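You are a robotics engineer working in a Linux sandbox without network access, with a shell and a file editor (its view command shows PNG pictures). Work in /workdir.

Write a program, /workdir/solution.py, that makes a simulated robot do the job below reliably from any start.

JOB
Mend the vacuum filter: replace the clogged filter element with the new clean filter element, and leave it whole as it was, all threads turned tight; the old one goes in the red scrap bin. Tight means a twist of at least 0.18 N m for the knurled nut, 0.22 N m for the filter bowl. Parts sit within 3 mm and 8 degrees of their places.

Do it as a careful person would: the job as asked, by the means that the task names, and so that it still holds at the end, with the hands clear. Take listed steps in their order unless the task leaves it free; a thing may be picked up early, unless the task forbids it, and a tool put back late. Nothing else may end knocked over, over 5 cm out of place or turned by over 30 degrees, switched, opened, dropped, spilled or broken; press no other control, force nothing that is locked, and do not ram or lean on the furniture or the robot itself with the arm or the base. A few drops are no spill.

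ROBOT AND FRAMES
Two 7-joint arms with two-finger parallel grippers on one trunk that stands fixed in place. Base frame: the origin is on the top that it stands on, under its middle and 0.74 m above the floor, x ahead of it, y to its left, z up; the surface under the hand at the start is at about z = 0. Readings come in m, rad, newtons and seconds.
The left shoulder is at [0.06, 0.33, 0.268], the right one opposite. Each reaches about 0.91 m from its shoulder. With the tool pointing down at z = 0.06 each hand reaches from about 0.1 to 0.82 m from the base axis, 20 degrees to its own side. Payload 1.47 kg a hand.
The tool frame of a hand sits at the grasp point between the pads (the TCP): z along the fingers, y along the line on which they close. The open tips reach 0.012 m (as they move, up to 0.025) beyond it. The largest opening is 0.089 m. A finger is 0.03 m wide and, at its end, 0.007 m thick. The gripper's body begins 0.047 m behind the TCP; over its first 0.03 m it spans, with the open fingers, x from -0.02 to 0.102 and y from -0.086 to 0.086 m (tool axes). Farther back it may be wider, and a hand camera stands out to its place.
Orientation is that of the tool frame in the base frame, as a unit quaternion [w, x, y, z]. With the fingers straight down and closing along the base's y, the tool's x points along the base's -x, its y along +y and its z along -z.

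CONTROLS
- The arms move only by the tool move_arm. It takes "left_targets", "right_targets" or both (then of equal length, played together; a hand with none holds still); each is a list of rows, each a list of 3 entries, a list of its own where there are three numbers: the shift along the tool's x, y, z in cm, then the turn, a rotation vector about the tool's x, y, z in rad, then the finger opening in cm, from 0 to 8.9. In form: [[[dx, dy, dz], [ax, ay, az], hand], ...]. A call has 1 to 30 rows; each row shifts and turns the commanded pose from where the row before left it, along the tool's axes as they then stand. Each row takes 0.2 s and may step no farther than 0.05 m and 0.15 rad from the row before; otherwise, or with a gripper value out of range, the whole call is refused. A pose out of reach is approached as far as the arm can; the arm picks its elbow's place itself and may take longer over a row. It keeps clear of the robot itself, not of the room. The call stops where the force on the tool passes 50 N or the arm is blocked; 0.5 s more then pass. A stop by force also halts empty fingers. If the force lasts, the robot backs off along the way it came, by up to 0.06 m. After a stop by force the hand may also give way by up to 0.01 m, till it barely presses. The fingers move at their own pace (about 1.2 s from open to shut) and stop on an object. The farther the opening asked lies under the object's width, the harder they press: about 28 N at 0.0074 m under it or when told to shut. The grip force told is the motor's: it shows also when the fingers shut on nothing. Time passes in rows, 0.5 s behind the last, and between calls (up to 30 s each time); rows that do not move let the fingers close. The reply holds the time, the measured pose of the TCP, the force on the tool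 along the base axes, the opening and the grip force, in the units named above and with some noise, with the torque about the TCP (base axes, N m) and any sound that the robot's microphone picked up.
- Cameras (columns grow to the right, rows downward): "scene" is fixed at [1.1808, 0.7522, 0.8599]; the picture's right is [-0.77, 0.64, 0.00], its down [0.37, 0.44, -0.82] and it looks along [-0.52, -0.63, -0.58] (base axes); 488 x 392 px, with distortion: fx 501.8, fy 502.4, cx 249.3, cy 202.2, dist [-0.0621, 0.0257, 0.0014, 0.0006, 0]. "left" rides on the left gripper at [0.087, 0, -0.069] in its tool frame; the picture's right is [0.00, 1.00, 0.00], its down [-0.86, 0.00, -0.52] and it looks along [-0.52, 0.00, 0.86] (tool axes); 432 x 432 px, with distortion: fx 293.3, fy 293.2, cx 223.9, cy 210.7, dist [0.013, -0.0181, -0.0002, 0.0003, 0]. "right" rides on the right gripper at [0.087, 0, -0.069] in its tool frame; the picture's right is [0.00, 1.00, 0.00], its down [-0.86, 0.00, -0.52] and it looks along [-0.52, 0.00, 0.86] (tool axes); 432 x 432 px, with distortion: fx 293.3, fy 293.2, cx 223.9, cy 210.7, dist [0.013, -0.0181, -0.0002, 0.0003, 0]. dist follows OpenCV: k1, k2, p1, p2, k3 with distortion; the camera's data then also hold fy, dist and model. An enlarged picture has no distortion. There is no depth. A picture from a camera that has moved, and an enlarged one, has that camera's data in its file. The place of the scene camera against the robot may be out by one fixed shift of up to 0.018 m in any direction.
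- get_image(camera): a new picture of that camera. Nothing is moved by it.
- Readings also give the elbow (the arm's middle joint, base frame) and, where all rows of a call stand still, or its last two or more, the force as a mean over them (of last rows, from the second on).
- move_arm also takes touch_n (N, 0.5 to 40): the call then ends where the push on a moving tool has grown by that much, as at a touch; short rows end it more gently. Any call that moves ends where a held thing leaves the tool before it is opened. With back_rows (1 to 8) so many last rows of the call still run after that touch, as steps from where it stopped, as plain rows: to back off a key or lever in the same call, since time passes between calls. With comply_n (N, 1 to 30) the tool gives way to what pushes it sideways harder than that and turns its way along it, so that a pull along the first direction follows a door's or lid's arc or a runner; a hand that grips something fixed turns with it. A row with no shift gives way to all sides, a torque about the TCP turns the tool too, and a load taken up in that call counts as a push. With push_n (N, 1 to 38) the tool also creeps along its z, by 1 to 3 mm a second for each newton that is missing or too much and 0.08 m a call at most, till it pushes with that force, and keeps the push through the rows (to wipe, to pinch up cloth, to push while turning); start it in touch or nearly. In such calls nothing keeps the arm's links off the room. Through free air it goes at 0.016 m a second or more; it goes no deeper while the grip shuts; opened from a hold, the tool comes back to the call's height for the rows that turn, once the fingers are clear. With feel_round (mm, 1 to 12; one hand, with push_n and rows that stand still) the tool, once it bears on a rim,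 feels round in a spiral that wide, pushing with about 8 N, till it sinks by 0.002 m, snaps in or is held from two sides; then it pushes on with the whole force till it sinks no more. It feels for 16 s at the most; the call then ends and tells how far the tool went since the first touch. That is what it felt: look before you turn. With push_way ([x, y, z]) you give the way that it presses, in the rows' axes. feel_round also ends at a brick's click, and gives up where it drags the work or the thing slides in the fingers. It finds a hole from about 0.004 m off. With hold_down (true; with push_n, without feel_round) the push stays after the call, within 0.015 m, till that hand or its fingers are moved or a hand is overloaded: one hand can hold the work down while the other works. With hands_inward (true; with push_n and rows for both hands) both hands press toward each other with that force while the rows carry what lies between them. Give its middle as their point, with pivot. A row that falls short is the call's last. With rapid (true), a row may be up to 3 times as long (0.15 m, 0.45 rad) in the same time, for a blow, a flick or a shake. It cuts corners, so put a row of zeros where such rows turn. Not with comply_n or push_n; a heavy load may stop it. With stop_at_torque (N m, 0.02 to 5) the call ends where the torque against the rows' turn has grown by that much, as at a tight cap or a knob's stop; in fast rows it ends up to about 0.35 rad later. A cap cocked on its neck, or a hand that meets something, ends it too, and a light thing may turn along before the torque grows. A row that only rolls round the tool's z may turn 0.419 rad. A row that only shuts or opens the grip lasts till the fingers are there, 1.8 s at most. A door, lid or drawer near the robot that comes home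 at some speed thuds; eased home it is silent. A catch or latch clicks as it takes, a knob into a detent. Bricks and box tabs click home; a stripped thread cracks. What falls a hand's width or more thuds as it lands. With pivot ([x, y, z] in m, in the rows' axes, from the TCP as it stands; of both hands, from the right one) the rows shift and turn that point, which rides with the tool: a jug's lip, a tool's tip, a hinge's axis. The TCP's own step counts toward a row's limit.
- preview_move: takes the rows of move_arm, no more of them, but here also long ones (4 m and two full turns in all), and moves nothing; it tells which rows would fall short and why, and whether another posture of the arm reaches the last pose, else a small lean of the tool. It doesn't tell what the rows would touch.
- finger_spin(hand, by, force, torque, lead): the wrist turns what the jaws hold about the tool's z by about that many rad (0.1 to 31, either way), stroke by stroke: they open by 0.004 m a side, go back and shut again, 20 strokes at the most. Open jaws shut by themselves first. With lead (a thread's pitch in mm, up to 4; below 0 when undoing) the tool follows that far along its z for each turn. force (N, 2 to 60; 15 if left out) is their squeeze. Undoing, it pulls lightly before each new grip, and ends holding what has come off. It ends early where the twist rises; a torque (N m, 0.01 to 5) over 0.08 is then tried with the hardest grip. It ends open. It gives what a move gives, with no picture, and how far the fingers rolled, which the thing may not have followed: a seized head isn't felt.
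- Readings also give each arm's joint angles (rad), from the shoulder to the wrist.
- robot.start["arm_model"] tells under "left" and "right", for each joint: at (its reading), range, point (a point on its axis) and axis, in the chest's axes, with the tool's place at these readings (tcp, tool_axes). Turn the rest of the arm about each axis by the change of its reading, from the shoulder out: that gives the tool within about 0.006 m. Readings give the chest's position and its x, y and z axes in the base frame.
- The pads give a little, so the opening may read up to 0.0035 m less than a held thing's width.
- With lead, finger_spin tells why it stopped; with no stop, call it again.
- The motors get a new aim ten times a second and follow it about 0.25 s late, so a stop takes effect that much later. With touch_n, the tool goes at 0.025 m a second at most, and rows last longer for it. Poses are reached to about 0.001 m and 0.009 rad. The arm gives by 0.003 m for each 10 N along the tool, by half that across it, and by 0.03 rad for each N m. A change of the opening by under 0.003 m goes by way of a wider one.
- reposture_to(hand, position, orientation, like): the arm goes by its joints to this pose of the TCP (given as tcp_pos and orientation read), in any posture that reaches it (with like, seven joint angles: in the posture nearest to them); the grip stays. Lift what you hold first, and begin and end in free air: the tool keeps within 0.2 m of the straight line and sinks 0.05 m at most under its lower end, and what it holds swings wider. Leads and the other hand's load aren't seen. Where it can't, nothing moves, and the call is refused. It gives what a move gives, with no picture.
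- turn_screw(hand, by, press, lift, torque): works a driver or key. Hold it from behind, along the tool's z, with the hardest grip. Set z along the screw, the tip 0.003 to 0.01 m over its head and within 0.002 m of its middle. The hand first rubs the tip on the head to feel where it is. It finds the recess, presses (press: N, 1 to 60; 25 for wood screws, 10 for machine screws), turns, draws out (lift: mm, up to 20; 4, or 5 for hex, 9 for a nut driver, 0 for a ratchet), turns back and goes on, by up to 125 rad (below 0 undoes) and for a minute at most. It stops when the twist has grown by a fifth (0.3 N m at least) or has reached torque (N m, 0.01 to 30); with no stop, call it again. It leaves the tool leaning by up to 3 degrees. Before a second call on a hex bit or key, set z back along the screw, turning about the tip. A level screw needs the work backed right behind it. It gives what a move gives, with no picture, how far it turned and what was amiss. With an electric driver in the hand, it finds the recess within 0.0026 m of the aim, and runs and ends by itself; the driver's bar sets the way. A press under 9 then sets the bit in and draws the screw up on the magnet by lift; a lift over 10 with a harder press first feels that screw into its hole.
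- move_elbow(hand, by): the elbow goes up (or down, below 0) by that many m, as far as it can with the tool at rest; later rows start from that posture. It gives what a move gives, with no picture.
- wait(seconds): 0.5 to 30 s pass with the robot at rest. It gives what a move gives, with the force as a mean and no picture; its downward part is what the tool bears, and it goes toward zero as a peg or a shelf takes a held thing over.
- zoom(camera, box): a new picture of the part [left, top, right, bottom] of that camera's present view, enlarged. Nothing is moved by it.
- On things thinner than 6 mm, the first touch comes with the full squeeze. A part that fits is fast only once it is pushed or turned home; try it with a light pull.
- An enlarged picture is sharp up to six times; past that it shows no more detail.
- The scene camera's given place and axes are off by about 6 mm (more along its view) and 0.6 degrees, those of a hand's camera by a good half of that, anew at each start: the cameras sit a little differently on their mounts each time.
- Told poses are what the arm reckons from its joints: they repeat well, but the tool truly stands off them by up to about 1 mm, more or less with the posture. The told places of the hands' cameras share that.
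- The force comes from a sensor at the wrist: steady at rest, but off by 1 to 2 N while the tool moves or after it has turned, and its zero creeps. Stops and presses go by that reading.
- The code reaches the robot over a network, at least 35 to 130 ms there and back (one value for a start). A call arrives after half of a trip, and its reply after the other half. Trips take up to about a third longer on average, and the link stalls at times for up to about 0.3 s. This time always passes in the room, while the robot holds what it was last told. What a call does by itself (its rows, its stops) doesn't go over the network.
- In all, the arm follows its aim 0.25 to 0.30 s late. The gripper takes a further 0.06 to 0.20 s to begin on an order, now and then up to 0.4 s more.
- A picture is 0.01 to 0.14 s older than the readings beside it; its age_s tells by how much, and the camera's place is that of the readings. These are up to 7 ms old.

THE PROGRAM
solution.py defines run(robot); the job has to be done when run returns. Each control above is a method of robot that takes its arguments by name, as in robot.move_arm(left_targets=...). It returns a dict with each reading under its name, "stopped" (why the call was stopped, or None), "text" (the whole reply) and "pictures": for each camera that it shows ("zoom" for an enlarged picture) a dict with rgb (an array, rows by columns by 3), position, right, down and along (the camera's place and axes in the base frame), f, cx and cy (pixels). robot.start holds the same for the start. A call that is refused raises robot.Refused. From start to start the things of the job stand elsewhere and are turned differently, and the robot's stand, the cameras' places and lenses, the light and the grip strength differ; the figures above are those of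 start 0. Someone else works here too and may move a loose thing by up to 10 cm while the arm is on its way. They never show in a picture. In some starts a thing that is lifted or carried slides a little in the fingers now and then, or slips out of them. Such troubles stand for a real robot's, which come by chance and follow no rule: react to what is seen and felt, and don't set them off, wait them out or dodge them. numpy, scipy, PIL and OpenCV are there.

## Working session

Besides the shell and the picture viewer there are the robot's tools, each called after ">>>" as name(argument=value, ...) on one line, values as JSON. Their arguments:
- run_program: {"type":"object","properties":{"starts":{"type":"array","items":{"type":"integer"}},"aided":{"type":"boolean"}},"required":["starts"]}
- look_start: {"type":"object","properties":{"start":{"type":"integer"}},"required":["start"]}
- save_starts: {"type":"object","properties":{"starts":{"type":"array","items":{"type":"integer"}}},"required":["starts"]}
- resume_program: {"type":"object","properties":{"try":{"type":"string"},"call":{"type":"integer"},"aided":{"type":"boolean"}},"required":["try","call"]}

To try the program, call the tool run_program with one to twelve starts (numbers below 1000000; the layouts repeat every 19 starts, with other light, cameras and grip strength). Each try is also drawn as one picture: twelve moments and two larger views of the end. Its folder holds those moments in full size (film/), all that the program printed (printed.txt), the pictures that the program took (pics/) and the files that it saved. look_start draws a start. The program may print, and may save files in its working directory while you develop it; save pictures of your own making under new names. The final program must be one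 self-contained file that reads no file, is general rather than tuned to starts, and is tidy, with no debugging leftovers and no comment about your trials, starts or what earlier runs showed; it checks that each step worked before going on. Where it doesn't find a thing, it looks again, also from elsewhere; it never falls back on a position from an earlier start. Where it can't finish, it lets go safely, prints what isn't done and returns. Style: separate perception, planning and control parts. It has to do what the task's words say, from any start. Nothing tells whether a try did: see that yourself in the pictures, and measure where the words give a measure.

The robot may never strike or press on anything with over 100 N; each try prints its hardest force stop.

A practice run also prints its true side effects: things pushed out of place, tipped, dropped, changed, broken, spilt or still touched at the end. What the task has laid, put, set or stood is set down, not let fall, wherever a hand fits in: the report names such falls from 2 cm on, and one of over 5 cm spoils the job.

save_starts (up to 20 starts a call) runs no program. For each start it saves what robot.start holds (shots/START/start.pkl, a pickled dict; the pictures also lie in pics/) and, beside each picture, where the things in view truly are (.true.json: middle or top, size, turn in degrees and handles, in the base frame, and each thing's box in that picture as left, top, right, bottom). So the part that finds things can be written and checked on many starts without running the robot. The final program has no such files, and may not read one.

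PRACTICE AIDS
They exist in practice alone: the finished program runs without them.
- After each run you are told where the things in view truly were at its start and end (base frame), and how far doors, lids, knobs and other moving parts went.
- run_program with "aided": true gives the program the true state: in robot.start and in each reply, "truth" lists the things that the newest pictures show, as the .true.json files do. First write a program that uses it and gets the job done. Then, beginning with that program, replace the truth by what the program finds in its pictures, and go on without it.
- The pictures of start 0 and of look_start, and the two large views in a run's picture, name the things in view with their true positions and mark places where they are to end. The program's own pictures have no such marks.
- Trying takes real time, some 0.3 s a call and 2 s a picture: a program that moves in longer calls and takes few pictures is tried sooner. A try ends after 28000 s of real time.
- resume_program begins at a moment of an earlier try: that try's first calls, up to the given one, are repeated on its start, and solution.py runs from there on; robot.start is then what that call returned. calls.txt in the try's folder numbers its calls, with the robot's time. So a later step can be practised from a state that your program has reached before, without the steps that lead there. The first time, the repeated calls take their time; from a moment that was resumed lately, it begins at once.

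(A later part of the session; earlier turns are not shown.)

```bash
cd /workdir && cat src/20_planning.py
```

```text
# ======================================================================== planning

SWINGS = np.linspace(-2.4, 2.4, 17)     # yaws of the tool, from the way that the arm points
TILTS = (-0.6, -0.45, -0.25, 0.0, 0.25, 0.5, 0.7, 0.97)     # a quarter turn that keeps the hand off the table


def bearing(side, point):
    """The way that the arm points when it works at the point."""
    x, y, _ = point - SHOULDERS[side]
    return float(np.arctan2(y, x))


def spare_reach(side, places, tool_z=-UP):
    """How far each place of the TCP is from being too far off, or too near, for the arm."""
    flange = places - 0.247 * tool_z - SHOULDERS[side]
    along = flange @ tool_z
    across = np.linalg.norm(flange - along[..., None] * tool_z, axis=-1)
    return np.minimum(0.644 - np.hypot(along, across - 0.076), apart(flange, np.zeros(3)) - 0.17)


def forearm_balls(side, place, axes):
    """Balls, in the frame of a tool that stands so, that fill the wrist and the forearm with the elbow up."""
    inward = -heading(bearing(side, place)) @ axes
    wrist = np.r_[0.076 * unit(inward[:2]), -0.25]
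    line = SHOULDERS[side] - place - axes @ wrist
    bend = np.sqrt(max(0.324 ** 2 - line @ line / 4, 0))
    elbow = 0.55 * line + (bend - 0.07) * unit(np.cross(np.cross(line, UP), line))
    return np.array([(*wrist + share * elbow @ axes, 0.055) for share in (0, 0.25, 0.5, 0.75)])


def way_round(side, start, goal):
    """Poses from one to the other: straight, or in an arc where that would pass near the arm's own foot."""
    shoulder = SHOULDERS[side]
    if apart(np.linspace(start.pos, goal.pos, 9), shoulder).min() > 0.25:
        return [start, goal]
    ends = [(bearing(side, pose.pos), apart(pose.pos, shoulder), pose.pos[2], pose.yaw, pose.tilt) for pose in (start, goal)]
    arc = np.linspace(*ends, int(abs(ends[0][0] - ends[1][0]) / 0.4) + 2)[1:-1]
    return [start, *(Pose(at(shoulder + out * heading(way), z), yaw, tilt) for way, out, z, yaw, tilt in arc), goal]


def swing_of(side, pose):
    return pose.yaw - bearing(side, pose.pos)


def turns_much(side, start, goal):
    return abs(swing_of(side, start) - swing_of(side, goal)) > 0.8


def way_across(side, start, goal, share):
    """Poses from one to the other. A large turn of the wrist is made on the spot, after that share of the way."""
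    if not turns_much(side, start, goal):
        return way_round(side, start, goal)
    place = start.pos + share * (goal.pos - start.pos)
    before, after = (Pose(place, bearing(side, place) + swing_of(side, pose)) for pose in (start, goal))
    return way_round(side, start, before) + way_round(side, after, goal)


def lowest(pose, balls):
    """Height of the balls' lowest point over the TCP."""
    return (balls[:, :3] @ pose.axes[2] - balls[:, 3]).min()


def passing_gap(part):
    """A finger gap that passes round the part."""
    return 2 * part.radius + 0.019


def upright_tilt(grip):
    """The tilt of the tool at which a part, lying so in the tool frame, is upright."""
    tilt = float(np.arctan2(grip.axis[0], -grip.axis[2]))
    return tilt if abs(tilt) > 0.025 else 0.0


def resting_tilt(grip):
    """A tilt at which the part can be put on the table, and by how many quarter turns it is then from upright."""
    tilts = wrapped(upright_tilt(grip) + np.pi / 2 * np.array([0, 1, -1, 2]))
    allowed = np.clip(tilts, TILTS[0] - 0.05, TILTS[-1] + 0.08)
    best = np.argmax(abs(tilts - allowed) < 0.15)
    return round(float(allowed[best]), 6), (0, 1, 1, 2)[best]


def grip_on(part, lie, place, axes):
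    """How the part lies in the frame of a tool that stands so, once the fingers have centred it."""
    grip = Lie(((lie.foot - place) @ axes) * [1, 0, 1], unit((lie.axis @ axes) * [1, 0, 1]))
    if part.reversible and abs(upright_tilt(grip) - np.mean(TILTS)) > np.pi / 2:
        return Lie(grip.point(part.height), -grip.axis)
    return grip


def regrips(part, grip, tilt):
    """How often the part has to be put down and taken anew before it is well held, upright at that tilt."""
    slid = grip.point(part.hold) - PAD * UP
    if abs(upright_tilt(grip) - tilt) < 0.1 and abs(slid[0]) < 0.01 and abs(slid[2]) < 0.003 + 0.15 * part.height:
        return 0
    return 1 + resting_tilt(grip)[1]


def rested(part, lie):
    """How a part comes to rest on the table when it is let go so, just over it."""
    axis = np.sign(lie.axis[2]) * UP if abs(lie.axis[2]) > 0.7 else unit(at(lie.axis, 0))
    lie = lie_about(part, lie.middle(part), axis)
    return lie.moved(-lie.bottom(part) * UP)


def loaded_balls(part, grip, gap):
    """Balls that fill the hand, opened so far, and the part in it."""
    skin = grip.skin(part)
    return np.vstack([hand_balls(gap), np.c_[skin, np.zeros(len(skin))]])


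class Bench:
    """What is known of the table and the things on it, and the choice of poses and ways among them."""

    def __init__(self, views, stud):
        self.views, self.stud, self.bin = views, stud, None
        self.fitted = [OLD, CAP, NUT, BOWL]
        self.loose, self.lost = {}, {}
        self.cells = grid((0.35, 0.0), 0.8, 0.005)
        self.bare = bare_table(views, self.cells)
        self.mark(apart(self.cells, stud) < 0.08)
        scrap_bin = find_bin(views)
        if scrap_bin:
            self.put_bin(scrap_bin, views)
        self.leaflet = find_leaflet(self.cells, self.bare, stud)
        self.inland = 0.005 * ndimage.distance_transform_edt(table_top(self.bare))

    # ---- what is where

    def mark(self, known):
        """Note cells as known. What is neither that nor bare table counts as clutter: leaflet, wall, table's edge."""
        self.bare |= known | ndimage.binary_closing(self.bare | known, np.ones((4, 4)))
        self.clutter = 0.005 * (ndimage.distance_transform_edt(self.bare) - ndimage.distance_transform_edt(~self.bare))
        self.bulky = 0.005 * ndimage.distance_transform_edt(self.clutter > -0.04) - 0.04

    def put_bin(self, scrap_bin, views):
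        self.bin = scrap_bin
        from_bin, red = self.from_bin(self.cells), np.any([view.shows("red", self.cells) for view in views], 0)
        self.mark((from_bin < 0.02) | (from_bin < 0.1) & red)

    def lose(self, part, near):
        self.fitted = [other for other in self.fitted if other is not part]
        self.loose.pop(part, None)
        self.lost[part] = near

    def note(self, part, lie):
        self.lost.pop(part, None)
        if apart(lie.foot, self.stud) < 0.0025 and lie.axis[2] > 0.99 and lie.foot[2] < part.seat + 1.4 * part.travel + 0.001:
            self.fitted.append(part)
        else:
            self.loose[part] = lie
            self.mark(apart(self.cells, lie.middle(part)) < part.radius + 0.015)

    def lookup(self, chart, points):
        index = ((points[..., :2] - self.cells[0, 0, :2]) / 0.005).reshape(-1, 2).T
        return ndimage.map_coordinates(chart, index, order=1, mode="nearest").reshape(points.shape[:-1])

    def from_bin(self, points, box=BIN_OUTSIDE):
        return outside_box((points - self.bin[0]) @ about_z(self.bin[1]), box)

    def is_scrapped(self):
        return OLD in self.loose and self.from_bin(self.loose[OLD].middle(OLD), BIN_INSIDE) < 0 \
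            and self.loose[OLD].bottom(OLD) < 0.02

    def filter_top(self):
        askew = [lie.skin(part)[:, 2].max() for part, lie in self.loose.items() if apart(lie.foot, self.stud) < 0.03]
        return max([STUD_TOP, *askew, *(STUD_TOP + 0.8 * part.height for part in self.lost),
                    *(part.seat + part.height for part in self.fitted)])

    def posts(self, but=None):
        """Upright cylinders (middle, radius, height) round the robot's feet, the filter and the loose parts."""
        posts = [*ROBOT_POSTS, (self.stud, 0.073, 0.014), (self.stud, 0.055, 0.05),
                 (self.stud, 0.04 if self.lost else 0.005, self.filter_top())]
        posts += [(self.stud, part.radius, part.seat + part.height) for part in self.fitted]
        for part, lie in self.loose.items():
            if part is not but:
                skin = lie.skin(part)
                posts.append((lie.middle(part), apart(skin, lie.middle(part)).max(), skin[:, 2].max()))
        return posts

    def is_open(self, points):
        """Whether a part can lie at each point: on the table, and not within the robot or something bulky."""
        gaps = [apart(points, middle) - radius for middle, radius, _ in ROBOT_POSTS]
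        return np.min([*gaps, self.lookup(self.inland, points), self.lookup(self.bulky, points)], 0) > 0.005

    def is_free(self, part, lie):
        """Whether the part can lie so, without being inside anything that is known."""
        middle = lie.middle(part)
        others = [other.middle(its) for its, other in self.loose.items()]
        others += [at(self.stud, its.seat + its.height / 2) for its in self.fitted if its.reversible and part.reversible]
        return self.is_open(middle) and all(np.linalg.norm(middle - other) > 0.012 for other in others)

    def floor(self, part, point):
        """Height of what the part would lie on at that point."""
        if apart(point, self.stud) < 0.001:
            return part.seat + part.travel
        return BIN_FLOOR if self.from_bin(point) < 0 else 0.0

    def suspects(self, views, part, tried=()):
        """Places, other than the tried ones, at which a lost part may have its middle, the likeliest first."""
        near = self.lost[part]
        points = grid(near, 0.48, 0.004)[..., None, :] + np.array([0.01, 0.03, 0.05])[:, None] * UP
        score = find_loose(views, part, points)
        by_filter = apart(points, self.stud) < 0.09
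        score[by_filter] -= 0.8 * np.maximum(find_loose(self.views, part, points[by_filter]), 0)
        places = peaks(points, score * self.is_open(points) * (1 - apart(points, near)), 0.05, 12)
        if apart(near, self.stud) < 0.15 and BOWL not in self.fitted:
            first = int(apart(near, self.stud) > 0.04)
            rises = np.arange(0.01, STUD_TOP - part.seat + 0.005, 0.033)[:2]
            places[first:first] = [at(self.stud, part.seat + part.height / 2 + rise) for rise in rises]
        return [place for place in places if all(np.linalg.norm(place - old) > 0.012 for old in tried)][:4]

    # ---- room to move

    def clearance(self, side, points, but=None):
        """Distance of points on that arm from everything but the table top and the named part."""
        z, clutter = points[..., 2], self.lookup(self.clutter, points)
        sides = [(apart(points, middle) - radius, z - top) for middle, radius, top in self.posts(but)]
        sides.append((apart(points, SHOULDERS[OTHER[side]]) - 0.12, abs(z - 0.27) - 0.17))
        if self.bin:
            sides.append((np.maximum(self.from_bin(points), -self.from_bin(points, BIN_INSIDE)), z - BIN_RIM))
        if self.leaflet:
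            local = (points - self.leaflet[0]) @ about_z(self.leaflet[1])
            before = np.sin(LEAFLET_LEAN) * z - np.cos(LEAFLET_LEAN) * (local[..., 1] - LEAFLET[1]) - 0.005
            sides.append((outside_box(local, LEAFLET) - 0.005, np.maximum(before, z - LEAFLET_TOP)))
        gaps = [np.where((a > 0) & (b > 0), np.hypot(a, b), np.maximum(a, b)) for a, b in sides]
        slope = np.max([clutter, 0.37 * (z - 0.03) + 0.93 * clutter, z - 0.27], 0)
        return np.min([*gaps, slope, self.lookup(self.inland, points)], 0)

    def room(self, side, pose, balls, but=None, enough=0.025):
        """The least clearance of the balls and the forearm in a pose, which may have many places."""
        balls = np.vstack([balls, forearm_balls(side, pose.pos.reshape(-1, 3).mean(0), pose.axes)])
        gaps = self.clearance(side, pose.pos[..., None, :] + balls[:, :3] @ pose.axes.T, but) - balls[:, 3]
        return np.minimum(gaps.min(-1), enough) + 0.05 * (np.minimum(gaps, 0.05).mean(-1) - 0.05)

    def route(self, side, start, goal, balls, loaded):
        """Poses that lead to the goal with room to spare. A load is kept low, so that it cannot fall far."""
        ends = start.pos[2], goal.pos[2]
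        heights = np.unique([*ends, *np.arange(min(ends), 0.41, 0.012)])
        ways = [way_across(side, start.at(0), goal.at(0), share) for share in (0.5, 1, 0)]
        return best_of(self.profile(side, way, heights, ends, balls, 25 * loaded)
                       for way in ways[:3 if turns_much(side, start, goal) else 1])[1]

    def profile(self, side, way, heights, ends, balls, dread):
        """Merit and poses of the best level and upright legs along a way, where each metre of height costs the dread."""
        poses = [way[0], *(pose for here, there in zip(way, way[1:]) for pose in here.steps_to(there, 0.02))]
        cost, choices = np.where(heights == ends[0], 0.0, np.inf), []
        for pose in poses:
            column = pose.moved(heights[:, None] * UP)
            room = np.min([self.room(side, column, balls, enough=0.015), heights + lowest(pose, balls),
                           spare_reach(side, column.pos, pose.axes[:, 2])], 0)
            toll = 1 + dread * heights + ((0.015 - room) / 0.003) ** 2
            climb = np.r_[0, np.cumsum((toll[1:] + toll[:-1]) * np.diff(heights) / 0.04)]
            total = (cost + toll / 2)[:, None] + abs(climb[:, None] - climb) + (heights[:, None] != heights) + toll / 2
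            cost = total.min(0)
            choices.append(total.argmin(0))
        level, legs = np.searchsorted(heights, ends[1]), []
        merit = -cost[level]
        for pose, choice in zip(poses[::-1], choices[::-1]):
            legs += [pose.at(heights[level]), pose.at(heights[choice[level]])]
            level = choice[level]
        return merit, legs[::-1]

    def handiest_side(self, open_room):
        """The arm that best reaches filter and bin; of two that do about as well, the one toward the open room."""
        things = np.array([self.stud, self.stud, self.bin[0] if self.bin else self.stud])
        things[:, 1] += np.copysign(0.06, open_room[1])
        return min(SHOULDERS, key=lambda side: ((apart(things, SHOULDERS[side]) - 0.43) ** 4).sum())

    def lookout(self, side, point):
        """The place nearest over the point at which the hand can turn round, clear of walls and of the robot."""
        cells, out = self.cells, apart(self.cells, SHOULDERS[side])
        room = np.min([out - 0.28, 0.6 - out, apart(cells, SHOULDERS[OTHER[side]]) - 0.26,
                       apart(cells, np.zeros(3)) - 0.16, cells[..., 0] - 0.12, self.inland - 0.14], 0)
        merit = 10 * np.minimum(room, 0) - apart(cells, point)
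        return at(cells[np.unravel_index(merit.argmax(), merit.shape)], 0.31)

    # ---- poses, each with its merit and best first

    def grip_poses(self, side, part, tilt, swing):
        """Poses for taking a loose part that is wanted upright at that tilt."""
        lie = self.loose[part]
        way, lying = bearing(side, lie.foot), np.hypot(*lie.axis[:2])
        along = wrapped(np.arctan2(lie.axis[1], lie.axis[0]) - way + np.array([0, np.pi]))
        place = lie.point(part.height / 2 + (part.hold - part.height / 2) * lie.axis[2])
        balls, options = np.vstack([hand_balls(passing_gap(part)), hand_balls(2 * part.radius)]), []
        for turn, lean, aside in product(along[abs(along) < 2.8] if lying > 0.15 else SWINGS, {tilt, *TILTS}, (0, 0.007, -0.007)):
            pad = PAD * UP + lying ** 2 * np.array([np.copysign(0.005, lean - 0.2), 0, 0.006])
            pose = pose_with(pad, place + aside * heading(way + turn), way + turn, lean)
            pose = pose.at(max(pose.pos[2], max(lie.bottom(part), 0) + finger_depth(lean) + 0.0005))
            if spare_reach(side, np.array([pose.pos, pose.pos + 0.1 * UP]), pose.axes[:, 2]).min() > 0:
                work = 0.02 * regrips(part, grip_on(part, lie, pose.pos, pose.axes), tilt)
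                work += 0.01 * abs(lean - tilt) + 1.3 * abs(aside) + 0.0005 * abs(turn - swing)
                room = self.room(side, pose, balls, part)
                sight = self.clearance(side, np.linspace(lie.middle(part), pose.pos + pose.axes @ CAMERA, 16), part).min()
                options.append((room + 3 * min(room - 0.003, 0) + 0.6 * min(sight - 0.008, 0) - work, pose))
        return best_first(options)

    def way_out(self, side, part, least):
        """The shift that frees a part which has rolled against something, or None if both fingers have the least room."""
        lie = self.loose[part]
        if abs(lie.axis[2]) > 0.3:
            return None
        across = unit(np.cross(lie.axis, UP))
        shifts = np.array([0, 0.025, -0.025, 0.04, -0.04, 0.055, -0.055])[:, None] * across
        fingers = at(lie.middle(part), lie.middle(part)[2] - 0.008) + np.outer([1, -1], across) * (part.radius + 0.012)
        room = np.minimum(self.clearance(side, shifts[:, None] + fingers, part).min(1), 0.025)
        return shifts[room.argmax()] if room[0] < min(least, room.max() - 0.004) else None

    def drag_poses(self, side, part):
        """Poses with the fingers at the ends of a lying part or, if it is too long, on its back; and their gap."""
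        lie = self.loose[part]
        by_ends = part.height < WIDE_OPEN - 0.02
        gap, tip = (part.height + 0.014, -0.006) if by_ends else (1.4 * part.radius, 0.7 * part.radius)
        way = bearing(side, lie.foot)
        turns = wrapped(np.arctan2(lie.axis[1], lie.axis[0]) - way + np.pi / 2 * (by_ends + np.array([0, 2])))
        poses = [pose_with(TIP * UP, lie.middle(part) + tip * UP, way + turn, tilt)
                 for turn, tilt in product(turns, (0.0, 0.3, -0.3) if by_ends else [0.0])]
        return best_first((self.room(side, pose, hand_balls(gap), part), pose) for pose in poses), gap

    def free_spots(self, part, sides):
        """Places near the filter where the part is clear of everything and in easy reach of those arms."""
        spots = grid(self.stud, 0.4, 0.01)
        gaps = [self.lookup(self.clutter, spots) - 0.04, self.from_bin(spots) - 0.015]
        gaps += [apart(spots, middle) - radius - 0.4 * min(top, 0.25) for middle, radius, top in self.posts(part)]
        gaps += [apart(spots, SHOULDERS[OTHER[side]]) - 0.19 for side in sides]
        room = np.minimum(np.min(gaps, 0) - part.radius - 0.3 * part.height, 0.042)
        reach = np.minimum(np.min([spare_reach(side, spots + 0.15 * UP) for side in sides], 0), 0.11)
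        merit = room + 0.4 * reach + 2 * np.minimum(reach - 0.01, 0) - 0.2 * apart(spots, self.stud)
        merit[(room < 0) | (reach < 0)] = -1
        return [(merit[apart(spots, spot) == 0][0], spot) for spot in peaks(spots, merit, -1, 40)]

    def resting_poses(self, side, taker, part, grip, swing):
        """Poses that put a held part on the table, as nearly upright as can be, for the taker to take it again."""
        tilt, quarters = resting_tilt(grip)
        balls, options = loaded_balls(part, grip, passing_gap(part)), []
        for (merit, spot), turn in product(self.free_spots(part, {side, taker}), SWINGS):
            middle = at(spot, part.radius if quarters == 1 else part.height / 2)
            poses = [pose_with(grip.middle(part), middle, bearing(side, spot) + turn, tilt)]
            if quarters == 1:
                x, y, _ = poses[0].axes @ grip.axis
                poses.append(pose_with(PAD * UP, middle, np.arctan2(y, x), TILTS[0]))
                merit -= 0.02 * abs(wrapped(poses[1].yaw - bearing(taker, spot)))
            reach = min(spare_reach(side, pose.pos + 0.1 * UP, pose.axes[:, 2]) for pose in poses)
            if reach > 0:
                merit += 3 * min(self.room(side, pose, balls, part) for pose in poses) + 0.5 * min(reach, 0.08)
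                options.append((merit - 0.005 * abs(turn - swing) - 0.015 * abs(turn * tilt), poses[0]))
        return best_first(options)

    def stud_poses(self, side, tool_point, z, balls, tilt, swing):
        """Poses that bring a point of the tool to that height on the filter's axis."""
        poses = [pose_with(tool_point, at(self.stud, z), bearing(side, self.stud) + turn, tilt) for turn in SWINGS]
        return best_first((self.room(side, pose, balls[balls[:, 2] < -0.05]) - 0.002 * abs(turn - swing), pose)
                          for turn, pose in zip(SWINGS, poses))

    def bin_poses(self, side, grip, tilts):
        """Poses that stand the gripped old element in the bin, or hold it just over its floor."""
        local = np.array(list(product(np.linspace(-0.015, 0.015, 5), np.linspace(-0.025, 0.045, 8), (0, 0.007, 0.014))))
        places = local @ about_z(self.bin[1]).T + self.bin[0]
        balls, options = loaded_balls(OLD, grip, 2 * OLD.radius + 0.008), []
        for turn, tilt in product(np.linspace(-2.6, 2.6, 27), tilts):
            pose = pose_with(grip.middle(OLD), np.zeros(3), bearing(side, self.bin[0]) + turn, tilt)
            pose = replace(pose, pos=places + at(pose.pos, BIN_FLOOR - (grip.skin(OLD) @ pose.axes[2]).min()))
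            reach = np.minimum(*(spare_reach(side, pose.pos + z * UP, pose.axes[:, 2]) for z in (0, 0.09)))
            if reach.max() > 0:
                merit = (self.room(side, pose, balls, OLD, 0.015) - 0.5 * local[:, 2] + 0.2 * np.minimum(reach, 0.02)
                         - 0.005 * abs(tilt) - 0.02 * abs(tilt - upright_tilt(grip)) - 0.0003 * abs(turn) - (reach < 0))
                options.append((merit.max(), replace(pose, pos=pose.pos[merit.argmax()])))
        return best_first(options)

    def scrap_poses(self, side):
        """Poses in the bin for all the tilts with which the old element might be taken."""
        ups = {tilt: Pose(np.zeros(3), 0.0, tilt).axes[2] for tilt in TILTS[:-1]}
        return best_first(option for tilt, up in ups.items()
                          for option in self.bin_poses(side, Lie(PAD * UP - OLD.hold * up, up), [tilt]))
```

```bash
cd /workdir && cat src/30_control.py
```

```text
# ======================================================================== control

class Trouble(Exception):
    """A step did not work."""


class Lost(Trouble):
    """A part is not where it was thought to be."""

    def __init__(self, part, how, near=None):
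        super().__init__(f"the {part.name} {how}")
        self.part, self.near = part, near


class Arm:
    """One arm with its gripper and camera. It keeps track of the pose that the robot was last told."""

    def __init__(self, robot, side):
        self.robot, self.side = robot, side
        self.sense = 1 if side == "left" else -1    # the joints of the two arms count in opposite ways
        self.reading = robot.start
        self.gap = WIDE_OPEN
        self.part = self.grip = None
        self.parked = False
        self.eye_shift = np.zeros(3)
        self.home = bearing(side, self.place)
        self.lens = dict(robot.start["pictures"][side])
        self.lens["position"] = np.array(self.lens["position"]) - self.place
        for key in ("position", "right", "down", "along"):
            self.lens[key] = np.array(self.lens[key]) @ self.axes
        self.adopt_measured()

    def read(self, name):
        return np.array(self.reading[f"{self.side}_{name}"], float)

    @property
    def place(self):
        return self.read("tcp_pos")

    @property
    def axes(self):
        return Rotation.from_quat(np.roll(self.read("orientation"), -1)).as_matrix()

    @property
    def wrist(self):
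        """The last joint's angle, counted like yaw."""
        return self.sense * self.read("joint angles")[6]

    @property
    def swing(self):
        return swing_of(self.side, self.pose)

    def adopt_measured(self):
        """Go on from where the tool is measured to be."""
        axes = self.told_axes = self.axes
        near = bearing(self.side, self.place) + self.wrist
        yaw = near + wrapped(np.arctan2(axes[0, 1], -axes[1, 1]) - near)
        tilt = np.arctan2(axes[2, 0], -axes[2, 2])
        self.pose = Pose(self.place, yaw, tilt if abs(tilt) > 0.025 else 0.0)

    def rows(self, poses, gap):
        place, axes, rows = self.pose.pos, self.told_axes, []
        for pose in poses:
            turn = Rotation.from_matrix(axes.T @ pose.axes).as_rotvec()
            rows.append([np.round(100 * (pose.pos - place) @ axes, 5).tolist(), np.round(turn, 7).tolist(), round(100 * gap, 2)])
            place, axes = pose.pos, pose.axes
        return rows

    def steps(self, goals, step):
        poses = [] if np.allclose(self.told_axes, self.pose.axes) else [self.pose]
        for start, goal in zip((self.pose, *goals), goals):
            if not start.equals(goal):
                poses += start.steps_to(goal, step)
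        return poses or [self.pose]

    def can_go(self, *goals):
        poses = self.steps(goals, 0.08)
        poses = poses[::-1][::len(poses) // 30 + 1][::-1]
        try:
            return "every row is in reach" in self.robot.preview_move(**{f"{self.side}_targets": self.rows(poses, self.gap)})
        except self.robot.Refused:
            return False

    def move(self, *goals, step=0.04, loaded=False, **options):
        """Go through the poses. True if a touch or twist that was asked for ended the move."""
        poses = self.steps(goals, step)
        self.parked = False
        while poses:
            batch, poses = poses[:30], poses[30:]
            self.reading = self.robot.move_arm(**{f"{self.side}_targets": self.rows(batch, self.gap)}, **options)
            self.pose, self.told_axes = batch[-1], batch[-1].axes
            stopped = self.reading["stopped"]
            miss = np.linalg.norm(self.place - self.pose.pos) + 0.05 * np.linalg.norm(self.axes - self.told_axes)
            if stopped and "touch_n" in options and apart(self.place, self.pose.pos) < 0.003:
                self.pose = self.pose.at(self.place[2])
            elif stopped or "push_n" in options or miss > (0.008 if loaded else 0.0025):
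                self.adopt_measured()
            self.check_load(self.place if stopped else batch[len(batch) // 2].pos)
            if stopped and options or "push_n" in options:
                return True
            if stopped or miss > 0.01:
                raise Trouble(f"the {self.side} arm did not get where it was sent")
        return False

    def lower(self, z, force=4):
        """Go straight down to that height. True if something was touched first."""
        return self.move(self.pose.at(z), step=0.005, touch_n=force)

    def open(self, gap):
        self.part, self.gap = None, gap
        self.move(loaded=True)

    def holds(self, part):
        return abs(self.read("finger_gap") - 2 * part.radius) < 0.0045

    def check_load(self, near):
        if self.part and not self.holds(self.part):
            part, self.part = self.part, None
            raise Lost(part, "slipped out of the fingers", near)

    def shut(self, part):
        self.gap = 2 * part.radius - 0.01
        self.move(loaded=True)
        if not self.holds(part) or self.read("finger_force") < 8:
            self.move(loaded=True)
        if not self.holds(part):
            self.open(passing_gap(part))
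            raise Lost(part, "is not between the fingers")

    def take(self, part, lie):
        """Note that the part, lying so, is now in the hand."""
        self.part, self.grip = part, grip_on(part, lie, self.place, self.axes)

    def held(self):
        return Lie(self.place + self.axes @ self.grip.foot, self.axes @ self.grip.axis)

    def balls(self):
        """Balls that fill the hand and what it holds."""
        return loaded_balls(self.part, self.grip, passing_gap(self.part)) if self.part else hand_balls(self.gap)

    def finger_spin(self, **arguments):
        self.reading = self.robot.finger_spin(hand=self.side, force=60, **arguments)
        self.adopt_measured()

    def reposture(self, pose, like=None):
        """Go to the pose by the joints: near the given angles, or else with the elbow up and the wrist untwisted."""
        way = bearing(self.side, pose.pos)
        like = like or [-self.sense * way, 0.2, 0.0, 1.8, 0.0, 1.1, self.sense * (pose.yaw - way)]
        orientation = np.roll(Rotation.from_matrix(pose.axes).as_quat(), 1)
        self.reading = self.robot.reposture_to(hand=self.side, position=pose.pos.tolist(),
                                               orientation=orientation.tolist(), like=list(map(float, like)))
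        self.pose, self.told_axes, self.parked = pose, pose.axes, False
        if self.reading["stopped"]:
            self.adopt_measured()
        self.check_load(pose.pos)
        if self.reading["stopped"]:
            raise Trouble(f"the {self.side} arm did not get where it was sent")

    def fly(self, *poses):
        """Go through the poses in free air. The last joint alone makes a turn on the spot, so that the elbow stays."""
        legs = [(here.equals(replace(there, yaw=here.yaw)) and not there.tilt, there)
                for here, there in zip((self.pose, *poses), poses) if not here.equals(there)]
        for on_the_spot, group in groupby(legs, lambda leg: leg[0]):
            goals = [goal for _, goal in group]
            if on_the_spot:
                last_joint = self.sense * (self.wrist + goals[-1].yaw - self.pose.yaw)
                self.reposture(goals[-1], [*self.read("joint angles")[:6], last_joint])
            else:
                self.move(*goals, step=0.025 if self.part else 0.04)

    def is_contorted(self):
        """Whether upper arm or forearm has rolled over, or the wrist is so straight that it soon might."""
        angles = self.read("joint angles")
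        return max(abs(angles[2]), abs(angles[4])) > 1.5 or angles[5] < 0.25

    def raise_elbow(self, limit):
        """Bring the elbow back over the line from shoulder to hand, if it has strayed beyond the limit."""
        across = heading(bearing(self.side, self.place - 0.247 * self.axes[:, 2]) + np.pi / 2)
        if abs((self.read("elbow") - SHOULDERS[self.side]) @ across) > limit:
            self.reading = self.robot.move_elbow(hand=self.side, by=0.2)

    def home_pose(self, out, z):
        return Pose(at(SHOULDERS[self.side] + out * heading(self.home), z), self.home)

    def park(self):
        """Stand the arm up over its own foot, out of the other arm's way."""
        self.fly(Pose(self.pose.pos, bearing(self.side, self.pose.pos)))
        self.move(self.home_pose(0.3, 0.57), self.home_pose(0.22, 0.63), step=0.048)
        self.parked = True

    def would_see(self, pose, point):
        lens = View(self.lens, hidden=finger_corners(WIDE_OPEN))
        return lens.shows("any", (grid(point, 0.03, 0.03) + point[2] * UP - pose.pos) @ pose.axes).all()

    def picture(self, hidden=()):
        hidden = [*hidden, *finger_corners(float(self.read("finger_gap"))) @ self.axes.T + self.place]
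        if self.part:
            hidden.append(self.held().skin(self.part))
        picture = self.robot.get_image(camera=self.side)["pictures"][self.side]
        return View(picture, self.axes @ self.eye_shift, hidden)

    def close_up(self, points, margin):
        """An enlarged view of the points and that much around them."""
        lens = View(self.lens, self.eye_shift)
        pixels, depths = lens.project((points - self.place) @ self.axes)
        size = min(lens.clear.shape)
        half = np.clip(np.ptp(pixels, axis=0).max() / 2 + margin * lens.focal[0] / depths.mean(), size / 12, size / 2)
        middle = np.clip((pixels.min(0) + pixels.max(0)) / 2, half, size - half)
        box = np.rint(np.r_[middle - half, middle + half]).astype(int).tolist()
        return View(self.robot.zoom(camera=self.side, box=box)["pictures"]["zoom"], self.axes @ self.eye_shift)
```

```bash
cd /workdir && cat src/40_job.py
```

```text
STROKE = 5.4    # turn of the wrist between two grips on a thread
TRIES = 8       # at one step


class Job:
    """The steps of the repair. The main arm does them; the other helps where that one cannot reach."""

    def __init__(self, robot):
        self.arms = {side: Arm(robot, side) for side in SHOULDERS}
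        self.scene = View(robot.start["pictures"]["scene"])
        self.troubles = Trouble, robot.Refused
        self.arm = self.main = self.bench = None
        self.balked, self.visited = [], []

    # ---- getting about

    def use(self, side):
        """Work with that arm from now on, while the other stands clear."""
        other = self.arms[OTHER[side]]
        if other is self.arm:
            self.travel(other.home_pose(0.36, 0.33))
        if not other.parked:
            other.park()
        self.arm = self.arms[side]
        return self.arm

    def way_to(self, goal):
        return self.bench.route(self.arm.side, self.arm.pose, goal, self.arm.balls(), bool(self.arm.part))

    def travel(self, goal):
        self.arm.fly(*self.way_to(goal))
        self.arm.raise_elbow(0.05)

    def over(self, pose):
        """The pose raised above the filter if near it, else above all loose things; a load in the open only a little."""
        arm, bench = self.arm, self.bench
        if apart(pose.pos, bench.stud) < 0.07:
            height = bench.filter_top() + 0.014
        elif arm.part and bench.from_bin(pose.pos) > 0 and bench.room(arm.side, pose, arm.balls()) > 0.008:
            height = 0.017
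        else:
            height = 0.1
        return pose.at(max(pose.pos[2], height - lowest(pose, arm.balls())))

    def withdraw(self):
        """Lift the hand clear, and straighten out the arm if it needs it."""
        arm = self.arm
        arm.fly(self.over(arm.pose))
        if arm.is_contorted():
            for z in (0.29, 0.24, 0.19):
                if z > arm.place[2] and arm.can_go(arm.pose.at(z)):
                    arm.fly(arm.pose.at(z))
            place = self.bench.lookout(arm.side, arm.place)
            arm.reposture(Pose(place, bearing(arm.side, place) + np.clip(arm.swing, SWINGS[0], SWINGS[-1])))

    def lift(self, part, lie):
        """Take up the gripped part, gently at first in case it is caught."""
        arm = self.arm
        arm.take(part, lie)
        if arm.move(arm.pose.moved(0.008 * UP), step=0.004, touch_n=12, loaded=True):
            arm.open(passing_gap(part))
            raise Lost(part, "is caught")
        self.withdraw()

    def reachable(self, options):
        """The best of the options that the arm can get to and has not been balked at, or None."""
        for merit, pose in options[:100]:
            balked = any(apart(pose.pos, old.pos) < 0.02 and np.allclose(pose.axes, old.axes, atol=0.4) for old in self.balked)
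            if not balked and self.arm.can_go(*self.way_to(self.over(pose)), pose):
                return merit, pose
        return None

    def choose_arm(self, first, plan, margin, what, enough=1.0):
        """An arm and its best reachable option of the plan: the first arm, unless the other's is better by the margin."""
        chosen = None
        for side in (first, OTHER[first]):
            options = [option for option in plan(side) if not chosen or option[0] > chosen[1][0] + margin]
            option = options and self.use(side) and self.reachable(options)
            chosen = (side, option) if option else chosen
            if option and option[0] > enough:
                break
        if not chosen:
            self.balked = []
            raise Trouble(f"{what} is out of reach")
        return chosen

    def approach(self, options, what):
        """Go over the best reachable pose, and give that pose."""
        option = self.reachable(options)
        if not option:
            self.balked = []
            raise Trouble(f"{what} is out of reach")
        self.travel(self.over(option[1]))
        return option[1]

    # ---- finding things

    def turn_round(self, place, swings=(-2.1, 0.0, 2.1)):
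        """Stop at the place with each of the swings in turn."""
        arm = self.arm
        if not arm.part:
            arm.gap = WIDE_OPEN
        for swing in sorted(swings, reverse=bool(arm.swing > 0)):
            self.travel(Pose(place, bearing(arm.side, place) + swing))
            yield arm

    def look_over(self, point):
        """Wide views from over the point, with the parts whose places are known blanked out."""
        known = [lie.skin(part, 0.004) for part, lie in self.bench.loose.items()]
        return [arm.picture(known) for arm in self.turn_round(self.bench.lookout(self.arm.side, point))]

    def look_about(self, point):
        """Sets of wide views: twice from over the point, then from places round it."""
        places = [self.bench.lookout(self.arm.side, point)] * 2
        for way in heading(np.arange(6) * np.pi / 3):
            place = self.bench.lookout(self.arm.side, point + 0.25 * way)
            if apart(places, place).min() > 0.12:
                places.append(place)
        return map(self.look_over, places)

    def first_views(self):
        """Wide views from both hands, turned round where they stand."""
        views = []
        for arm in self.arms.values():
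            start = arm.pose
            for swing in np.copysign(2.1, arm.swing) * np.array([1, 0, -1]):
                arm.reposture(Pose(start.pos, bearing(arm.side, start.pos) + swing))
                views.append(arm.picture())
        return views

    def survey(self):
        """Find the filter and the bin, and choose the main arm. The hand stays high until the filter is certain."""
        views = self.bench.views if self.bench else self.first_views()
        places = find_filter([self.scene, *views]) + find_filter([self.scene]) + list(0.4 * heading(np.array([0, 0.6, -0.6])))
        place = min(places, key=lambda place: sum(apart(place, old) < 0.03 for old in self.visited))
        self.visited.append(place)
        self.bench = Bench(views, place)
        self.main = self.use(self.bench.handiest_side(self.scene.eye)).side
        views += self.look_over(place)
        stud = min(find_filter(views[-3:]) or [place], key=lambda found: apart(found, place))
        if apart(stud, place) > 0.06:
            raise Trouble("the filter is not in sight")
        self.bench = bench = Bench(views, self.calibrate(stud, self.bench.lookout(self.main, stud), 0.003))
        bench.stud = self.calibrate(bench.stud, at(bench.stud, bench.filter_top() + 0.03), 0.0012)
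        if not bench.bin:
            self.bench = Bench(views + self.seek_bin(bench.stud), bench.stud)
        self.bench.lose(NEW, bench.stud)

    def calibrate(self, stud, place, tolerance):
        """Look at the nut from all sides: that tells how the camera sits on the hand, and gives the filter's axis."""
        guess, rows, seen = Lie(at(stud, NUT.seat), UP), [], []
        for swings in ((-2.1, 0.0, 2.1), (-2.6, -1.0, 1.0)):
            for arm in self.turn_round(place, swings):
                match, lie = fit_near(arm.close_up(guess.skin(NUT), 0.02), NUT, guess, 0.02, 0.007)
                if match > 0.45:
                    rows.append(np.c_[np.eye(3)[:, :2], -arm.axes])
                    seen.append(lie.foot - NUT.seat * UP)
            for chosen in combinations(range(len(seen)), 3):
                left, right = np.vstack([rows[i] for i in chosen]), np.concatenate([seen[i] for i in chosen])
                answer, _, _, spread = np.linalg.lstsq(left, right, rcond=None)
                if abs(left @ answer - right).max() < tolerance and spread.min() > 1 and abs(answer[2:]).max() < 0.02:
                    arm.eye_shift = arm.eye_shift + answer[2:]
                    return at(answer, 0)
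        raise Trouble("the filter is not in sight")

    def seek_bin(self, near):
        """Find the bin anew. Gives the views that show it."""
        for views in self.look_about(near):
            found = find_bin(views)
            if found:
                self.bench.put_bin(found, views)
                return views
        raise Trouble("the scrap bin is not in sight")

    def examine(self, part, middle):
        """Look from three sides at a place where the part may be. Gives the best match and lie."""
        arm, bench = self.arm, self.bench
        place = bench.lookout(arm.side, middle)
        poses = {swing: Pose(place, bearing(arm.side, place) + swing) for swing in SWINGS[1:-1]}
        swings = [swing for swing, pose in poses.items() if arm.would_see(pose, middle)]
        if not swings:
            return 0.0, None
        low = min(middle[2] + 0.16, place[2])
        room = min(bench.room(arm.side, pose.at(low), hand_balls(WIDE_OPEN)) for pose in poses.values())
        if apart(place, middle) < 0.02 and room > 0.008:
            place = at(place, low)
        views = [arm.close_up(middle[None], 0.02 + np.hypot(part.radius, 0.7 * part.height))
                 for arm in self.turn_round(place, {swings[0], swings[len(swings) // 2], swings[-1]})]
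        match, lie = fit_anyhow(views, part, middle, bench.floor(part, middle))
        return match * bench.is_free(part, lie), lie

    def locate(self, part, hints=()):
        """Find a lost part: at the hinted places, else wherever a look about suggests."""
        bench, tried = self.bench, []
        self.use(self.main)
        for places in chain([hints], (bench.suspects(views, part, tried) for views in self.look_about(bench.lost[part]))):
            fits = [(0.0, None)]
            for place in places:
                tried.append(place)
                fits.append(self.examine(part, place))
                if fits[-1][0] > 0.9 * part.clear_match:
                    break
            match, lie = best_of(fits)
            if convincing(part, match):
                bench.note(part, lie)
                return
        raise Trouble(f"the {part.name} is not to be found")

    def look_again(self, part, middle):
        """See how a part has come to rest that was let go there."""
        self.bench.lose(part, middle)
        self.locate(part, [middle])

    def find_spare(self):
        if NEW in self.bench.lost:
            self.locate(NEW, self.bench.suspects(self.bench.views, NEW))

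    def see_fitted(self, part, expected, needed=False):
        """Height of the part's foot on the filter; the expected one if the picture does not tell and need not."""
        stud = self.bench.stud
        view = self.arm.close_up(Lie(at(stud, part.seat + 0.004), UP).skin(part), 0.01)
        match, lie = fit_on_stud(view, part, stud, expected)
        if needed and not convincing(part, match):
            raise Lost(part, "is not on the filter")
        return lie.foot[2] if convincing(part, match) else expected

    def see_loose(self, part, reach):
        """Make sure that the part lies where it is thought to. Gives how far off the main arm's camera finds it."""
        old, exact = self.bench.loose[part], self.arm.side == self.main
        raised = old.bottom(part) > 0.001
        reach, unsure = (reach, 0.004 * raised) if exact else (0.014, 0.007)
        match, lie = fit_near(self.arm.close_up(old.skin(part), reach + 0.004), part, old, reach, unsure)
        if not convincing(part, match):
            raise Lost(part, "is not where it was")
        shift = (lie.middle(part) - old.middle(part)) * [exact, exact, exact and raised]
        self.bench.loose[part] = old.moved(shift)
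        return shift

    def see_held(self):
        """Measure how the part now sits in the fingers."""
        arm = self.arm
        if arm.side == self.main:
            match, lie = fit_held(arm.close_up(arm.held().skin(arm.part), 0.01), arm.part, arm.held(), arm.axes)
            if convincing(arm.part, match):
                arm.take(arm.part, lie)

    # ---- on the table

    def drag(self, part, shift):
        """Draw a lying part along the table."""
        arm = self.use(self.main)
        options, gap = self.bench.drag_poses(arm.side, part)
        arm.gap = gap
        pose = self.approach(options, f"the {part.name}")
        self.see_loose(part, 0.006)
        arm.lower(pose.pos[2], 2)
        arm.open(min(gap, part.height - 0.004))
        arm.move(arm.pose.moved(shift + 0.001 * UP), step=0.005, touch_n=6)
        arm.open(gap)
        self.withdraw()
        self.look_again(part, self.bench.loose[part].middle(part) + shift)

    def pick_up(self, part, taker, tilt):
        """Take a loose part, with the taker's hand if that can get at it."""
        bench = self.bench
        balked = any(apart(pose.pos, bench.loose[part].middle(part)) < 0.03 for pose in self.balked)
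        shift = bench.way_out(self.main, part, 0.02 if balked else 0.006)
        if shift is not None and self.use(self.main) and self.reachable(bench.drag_poses(self.main, part)[0]):
            self.drag(part, shift)
        side, option = self.choose_arm(taker, lambda side: bench.grip_poses(
            side, part, tilt * (side == taker), 2.4 if part.pitch else self.arms[side].swing), 0.028, f"the {part.name}")
        arm = self.use(side)
        arm.gap = passing_gap(part)
        pose = self.approach([option], f"the {part.name}")
        self.balked.append(pose)    # until the grip has worked
        pose = pose.moved(self.see_loose(part, 0.02))
        arm.move(pose.at(arm.pose.pos[2]))
        if arm.lower(pose.pos[2]) and arm.place[2] > pose.pos[2] + 0.002 + 0.1 * part.height:
            self.see_loose(part, 0.006)
            raise Trouble(f"the fingers do not get round the {part.name}")
        pose = pose.moved(self.see_loose(part, 0.006))
        if np.linalg.norm(pose.pos - arm.place) > 0.001:
            arm.move(arm.pose.moved(pose.pos - arm.place), step=0.005, touch_n=4)
        arm.shut(part)
        self.balked.pop()
        self.lift(part, bench.loose.pop(part))

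    def set_down(self, pose, gap):
        """Lower the held part until it touches, and let go."""
        arm, part = self.arm, self.arm.part
        arm.lower(arm.pose.pos[2] - arm.held().bottom(part) - 0.005, 3)
        lie = arm.held()
        if lie.bottom(part) > 0.02:
            self.balked.append(pose)
            raise Trouble(f"something is in the way of the {part.name}")
        self.bench.note(part, rested(part, lie))
        arm.open(gap)
        self.withdraw()

    def put_aside(self, taker):
        """Put the held part on a free spot of the table, as nearly upright as the grip allows."""
        arm, part = self.arm, self.arm.part
        pose = self.approach(self.bench.resting_poses(arm.side, taker, part, arm.grip, arm.swing), "every free spot")
        self.see_held()
        tilt, _ = resting_tilt(arm.grip)
        if 0.05 < abs(tilt - pose.tilt) < 0.5:
            arm.move(pose_with(arm.grip.middle(part), arm.held().middle(part) + 0.015 * UP, pose.yaw, tilt))
        self.set_down(pose, passing_gap(part))

    def fetch(self, part, side, tilt):
        """Get the part into that hand, upright at that tilt, by way of the table as often as it takes."""
        for _ in range(6):
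            if not self.arm.part:
                self.pick_up(part, side, tilt)
            if self.arm.side == side and not regrips(part, self.arm.grip, tilt):
                return
            self.put_aside(side)
            self.look_again(part, self.bench.loose[part].middle(part))
        raise Trouble(f"the {part.name} cannot be got upright")

    def put_in_bin(self):
        arm, bench = self.arm, self.bench
        option = self.reachable(bench.bin_poses(arm.side, arm.grip, upright_tilt(arm.grip) + np.array([0, -0.12, 0.12])))
        if not option:
            self.put_aside(self.main)
            raise Trouble("the scrap bin is out of reach")
        self.travel(self.over(option[1]))
        if not bin_is_there(arm.picture(), bench.bin):
            expected = bench.bin[0]
            self.seek_bin(expected)
            if apart(expected, bench.bin[0]) > 0.015:
                raise Trouble("the scrap bin has been moved")
            self.travel(self.over(option[1]))
        self.see_held()
        self.set_down(option[1], 2 * OLD.radius + 0.01)

    # ---- on the filter

    def grip_pose(self, part, foot_z, yaw, tilt=0.0):
        return pose_with(PAD * UP, at(self.bench.stud, foot_z + part.hold), yaw, tilt)

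    def middle_yaw(self):
        """The yaw over the filter at which the wrist is in the middle of its range."""
        arm = self.arm
        return bearing(arm.side, self.bench.stud) + arm.swing - 1.06 * arm.wrist

    def regrip(self, part, way, expected):
        """Open, wind the wrist back for a stroke that way (+1 undoes), and grip again. Gives the part's height."""
        arm = self.arm
        if arm.gap < 2 * part.radius:
            arm.open(2 * part.radius + 0.011)
        arm.raise_elbow(0.11)
        arm.move(Pose(at(self.bench.stud, arm.pose.pos[2]), self.middle_yaw() - way * STROKE / 2))
        foot_z = self.see_fitted(part, expected)
        pose = self.grip_pose(part, foot_z, arm.pose.yaw)
        if abs(pose.pos[2] - arm.pose.pos[2]) > 0.0012:
            arm.move(pose)
        arm.shut(part)
        return foot_z

    def unscrew(self, part, foot_z):
        """Turn the part off under a light pull, until it follows a lift. Gives how it then lies."""
        arm, stud = self.arm, self.bench.stud
        lead = part.pitch * STROKE / (2 * np.pi)
        heights = []
        for _ in range(16):
            heights.append(self.regrip(part, 1, foot_z))
            if len(heights) > 2 and heights[-1] - heights[-3] < 0.6 * lead and heights[-1] < part.seat + part.travel / 2:
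                arm.finger_spin(by=-2.0, lead=-1000 * part.pitch)
                heights = []
                continue
            start, foot_z = arm.pose, heights[-1] + lead
            slow = [start.screwed(stud, turn, 0) for turn in np.arange(0.06, 0.5, 0.06)] if len(heights) == 1 else []
            end = start.screwed(stud, STROKE, lead)
            arm.move(*slow, (slow or [start])[-1].moved(0.0015 * UP), end.moved(0.0015 * UP), loaded=True)
            if foot_z > part.seat + 0.7 * part.travel:
                if not arm.move(end.moved(0.0065 * UP), step=0.0025, touch_n=4, loaded=True):
                    return Lie(at(arm.place, arm.place[2] - start.pos[2] + heights[-1]), UP)
            arm.move(end, loaded=True)
        raise Trouble(f"the {part.name} does not come off its thread")

    def take_off(self, part, tilt=0.0):
        """Lift the topmost part off the filter."""
        arm, bench = self.use(self.main), self.bench
        arm.gap = passing_gap(part)
        pose = self.approach(bench.stud_poses(arm.side, PAD * UP, part.seat + part.hold, arm.balls(), tilt,
                                              -2.4 if part.pitch else arm.swing), "the filter")
        foot_z = self.see_fitted(part, part.seat)
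        z = pose.pos[2] + foot_z - part.seat
        if arm.lower(z, 6) and arm.place[2] > z + 0.003:
            raise Lost(part, "is in the way of the fingers")
        if part.pitch:
            lie = self.unscrew(part, foot_z)
        else:
            lie = Lie(at(bench.stud, foot_z), UP)
            arm.shut(part)
        bench.fitted.remove(part)
        self.lift(part, lie)

    def put_on(self):
        """Bring the held part down over the stud until it rests on its seat or on the start of its thread."""
        arm, bench, part = self.arm, self.bench, self.arm.part
        entry, rest = bench.filter_top(), part.seat + part.travel
        yaw = self.approach(bench.stud_poses(arm.side, arm.grip.foot, rest, arm.balls(), upright_tilt(arm.grip),
                                             2.4 if part.pitch else arm.swing), "the filter").yaw
        self.see_held()
        if regrips(part, arm.grip, 0.0):
            raise Trouble(f"the {part.name} has slid in the fingers")
        arm.move(pose_with(arm.grip.foot, at(bench.stud, entry + 0.006), yaw, upright_tilt(arm.grip)))
        arm.lower(arm.pose.pos[2] - (entry - rest) - 0.012, 3 if part.pitch else 7)
        if arm.held().foot[2] > rest + 0.0012:
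            self.see_held()
        if arm.held().foot[2] > rest + 0.0012 and apart(arm.held().foot, bench.stud) < 0.003:
            arm.move(push_n=8, feel_round=4, loaded=True)
            self.see_held()
        if arm.held().foot[2] > rest + 0.0015:
            raise Trouble(f"the {part.name} does not go on")
        bench.fitted.append(part)
        arm.part = None

    def wind_up(self, part):
        """Turn on in small steps from a fresh grip. True if the part bears well over the twist asked for."""
        arm = self.arm
        rest, twists = arm.read("torque")[2], []
        for _ in range(14):
            arm.move(arm.pose.screwed(self.bench.stud, -0.1, 0), loaded=True)
            twists.append(arm.read("torque")[2] - rest)
            if twists[-1] > 2 * part.tight or len(twists) > 3 and min(twists[-4:]) > 1.3 * part.tight:
                return True
            if len(twists) > 3 and max(twists[-4:]) < 0.8 * part.tight:
                return False
        arm.finger_spin(by=2.0, torque=1.5 * part.tight, lead=1000 * part.pitch)
        return "torque asked for" in (arm.reading["stopped"] or "")

    def screw_down(self, part):
        """Turn the gripped part down its thread until it is seated and tight."""
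        arm, stud = self.arm, self.bench.stud
        lead, high = part.pitch / (2 * np.pi), part.travel
        start = arm.pose.moved(-0.0004 * UP)
        for _ in range(14):
            turn = self.middle_yaw() - STROKE / 2 - start.yaw
            shares = np.linspace(0, 1, int(abs(turn) / (0.14 if start.tilt else 0.41)) + 2)
            stopped = arm.move(*(start.screwed(stud, s * turn, s * np.clip(-high, lead * turn, 0)) for s in shares),
                               loaded=True, stop_at_torque=0.25)
            high = self.regrip(part, -1, part.seat + high + lead * (arm.pose.yaw - start.yaw)) - part.seat
            if stopped and high > 0.0025:
                raise Trouble(f"the {part.name} binds above its seat")
            if (stopped or high < 0.0002) and self.wind_up(part):
                return
            start = arm.pose
        raise Trouble(f"the {part.name} does not get tight")

    # ---- whole steps; each can be taken up again after a trouble

    def remove(self, part):
        if part in self.bench.fitted:
            self.take_off(part)
        elif part in self.bench.loose and apart(self.bench.loose[part].middle(part), self.bench.stud) < 0.09:
            self.pick_up(part, self.main, 0.0)
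        if self.arm.part:
            self.put_aside(self.main)

    def scrap(self):
        if self.bench.is_scrapped():
            return
        if not self.arm.part:
            side, (_, pose) = self.choose_arm(self.main, self.bench.scrap_poses, 0.003, "the scrap bin", enough=0.003)
            if OLD in self.bench.fitted:
                self.take_off(OLD, pose.tilt * (side == self.main))
            self.fetch(OLD, side, pose.tilt)
        self.put_in_bin()

    def install(self, part):
        if part in self.bench.fitted:
            self.take_off(part)
        self.fetch(part, self.main, 0.0)
        self.put_on()
        if part.pitch:
            self.screw_down(part)
        self.arm.open(passing_gap(part))
        self.withdraw()
        if self.see_fitted(part, part.seat, needed=not part.pitch) > part.seat + 0.002:
            raise Lost(part, "is not down on its seat")

    def let_go(self):
        """Get the hand clear; fingers that hold no loose part open first."""
        arm = self.arm
        if not arm.part and arm.read("finger_force") > 3:
            arm.open(min(float(arm.read("finger_gap")) + 0.015, WIDE_OPEN))
        self.withdraw()

    def stand_clear(self):
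        if self.arm.part:
            self.put_aside(self.arm.side)
        self.travel(Pose(self.bench.lookout(self.arm.side, self.arm.place), self.arm.pose.yaw))

    def steps(self):
        return [("find the filter and the scrap bin", self.survey), ("find the clean element", self.find_spare),
                *((f"take off the {part.name}", partial(self.remove, part)) for part in (BOWL, NUT, CAP)),
                ("put the clogged element in the bin", self.scrap),
                *((f"fit the {part.name}", partial(self.install, part)) for part in (NEW, CAP, NUT, BOWL)),
                ("take the hand away", self.stand_clear)]

    def attempt(self, step):
        """Do a step. After a trouble, get clear, find what was lost and take the step up again."""
        for tries in range(1, TRIES + 1):
            try:
                if tries > 1 and self.arm:
                    self.let_go()
                    for part in list(self.bench.lost):
                        self.locate(part)
                return step()
            except self.troubles as trouble:
                if isinstance(trouble, Lost):
                    self.bench.lose(trouble.part, self.arm.place if trouble.near is None else trouble.near)
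                if tries == TRIES:
                    raise

    def give_up(self):
        """Put down what is held, on a free spot or else just where the hand is, and get clear."""
        with suppress(*self.troubles):
            self.let_go()
            self.stand_clear()
        if self.arm.part:
            with suppress(*self.troubles):
                self.arm.lower(0.0, 3)
                self.arm.open(passing_gap(self.arm.part))
                self.withdraw()


def run(robot):
    job = Job(robot)
    steps = job.steps()
    for done, (_, step) in enumerate(steps):
        try:
            job.attempt(step)
        except job.troubles as trouble:
            if job.arm:
                job.give_up()
            print(f"Stopped because {trouble}. Not done: {'; '.join(name for name, _ in steps[done:])}.")
            return
    print("The element is changed, nut and bowl are tight, and the old element is in the bin.")
```

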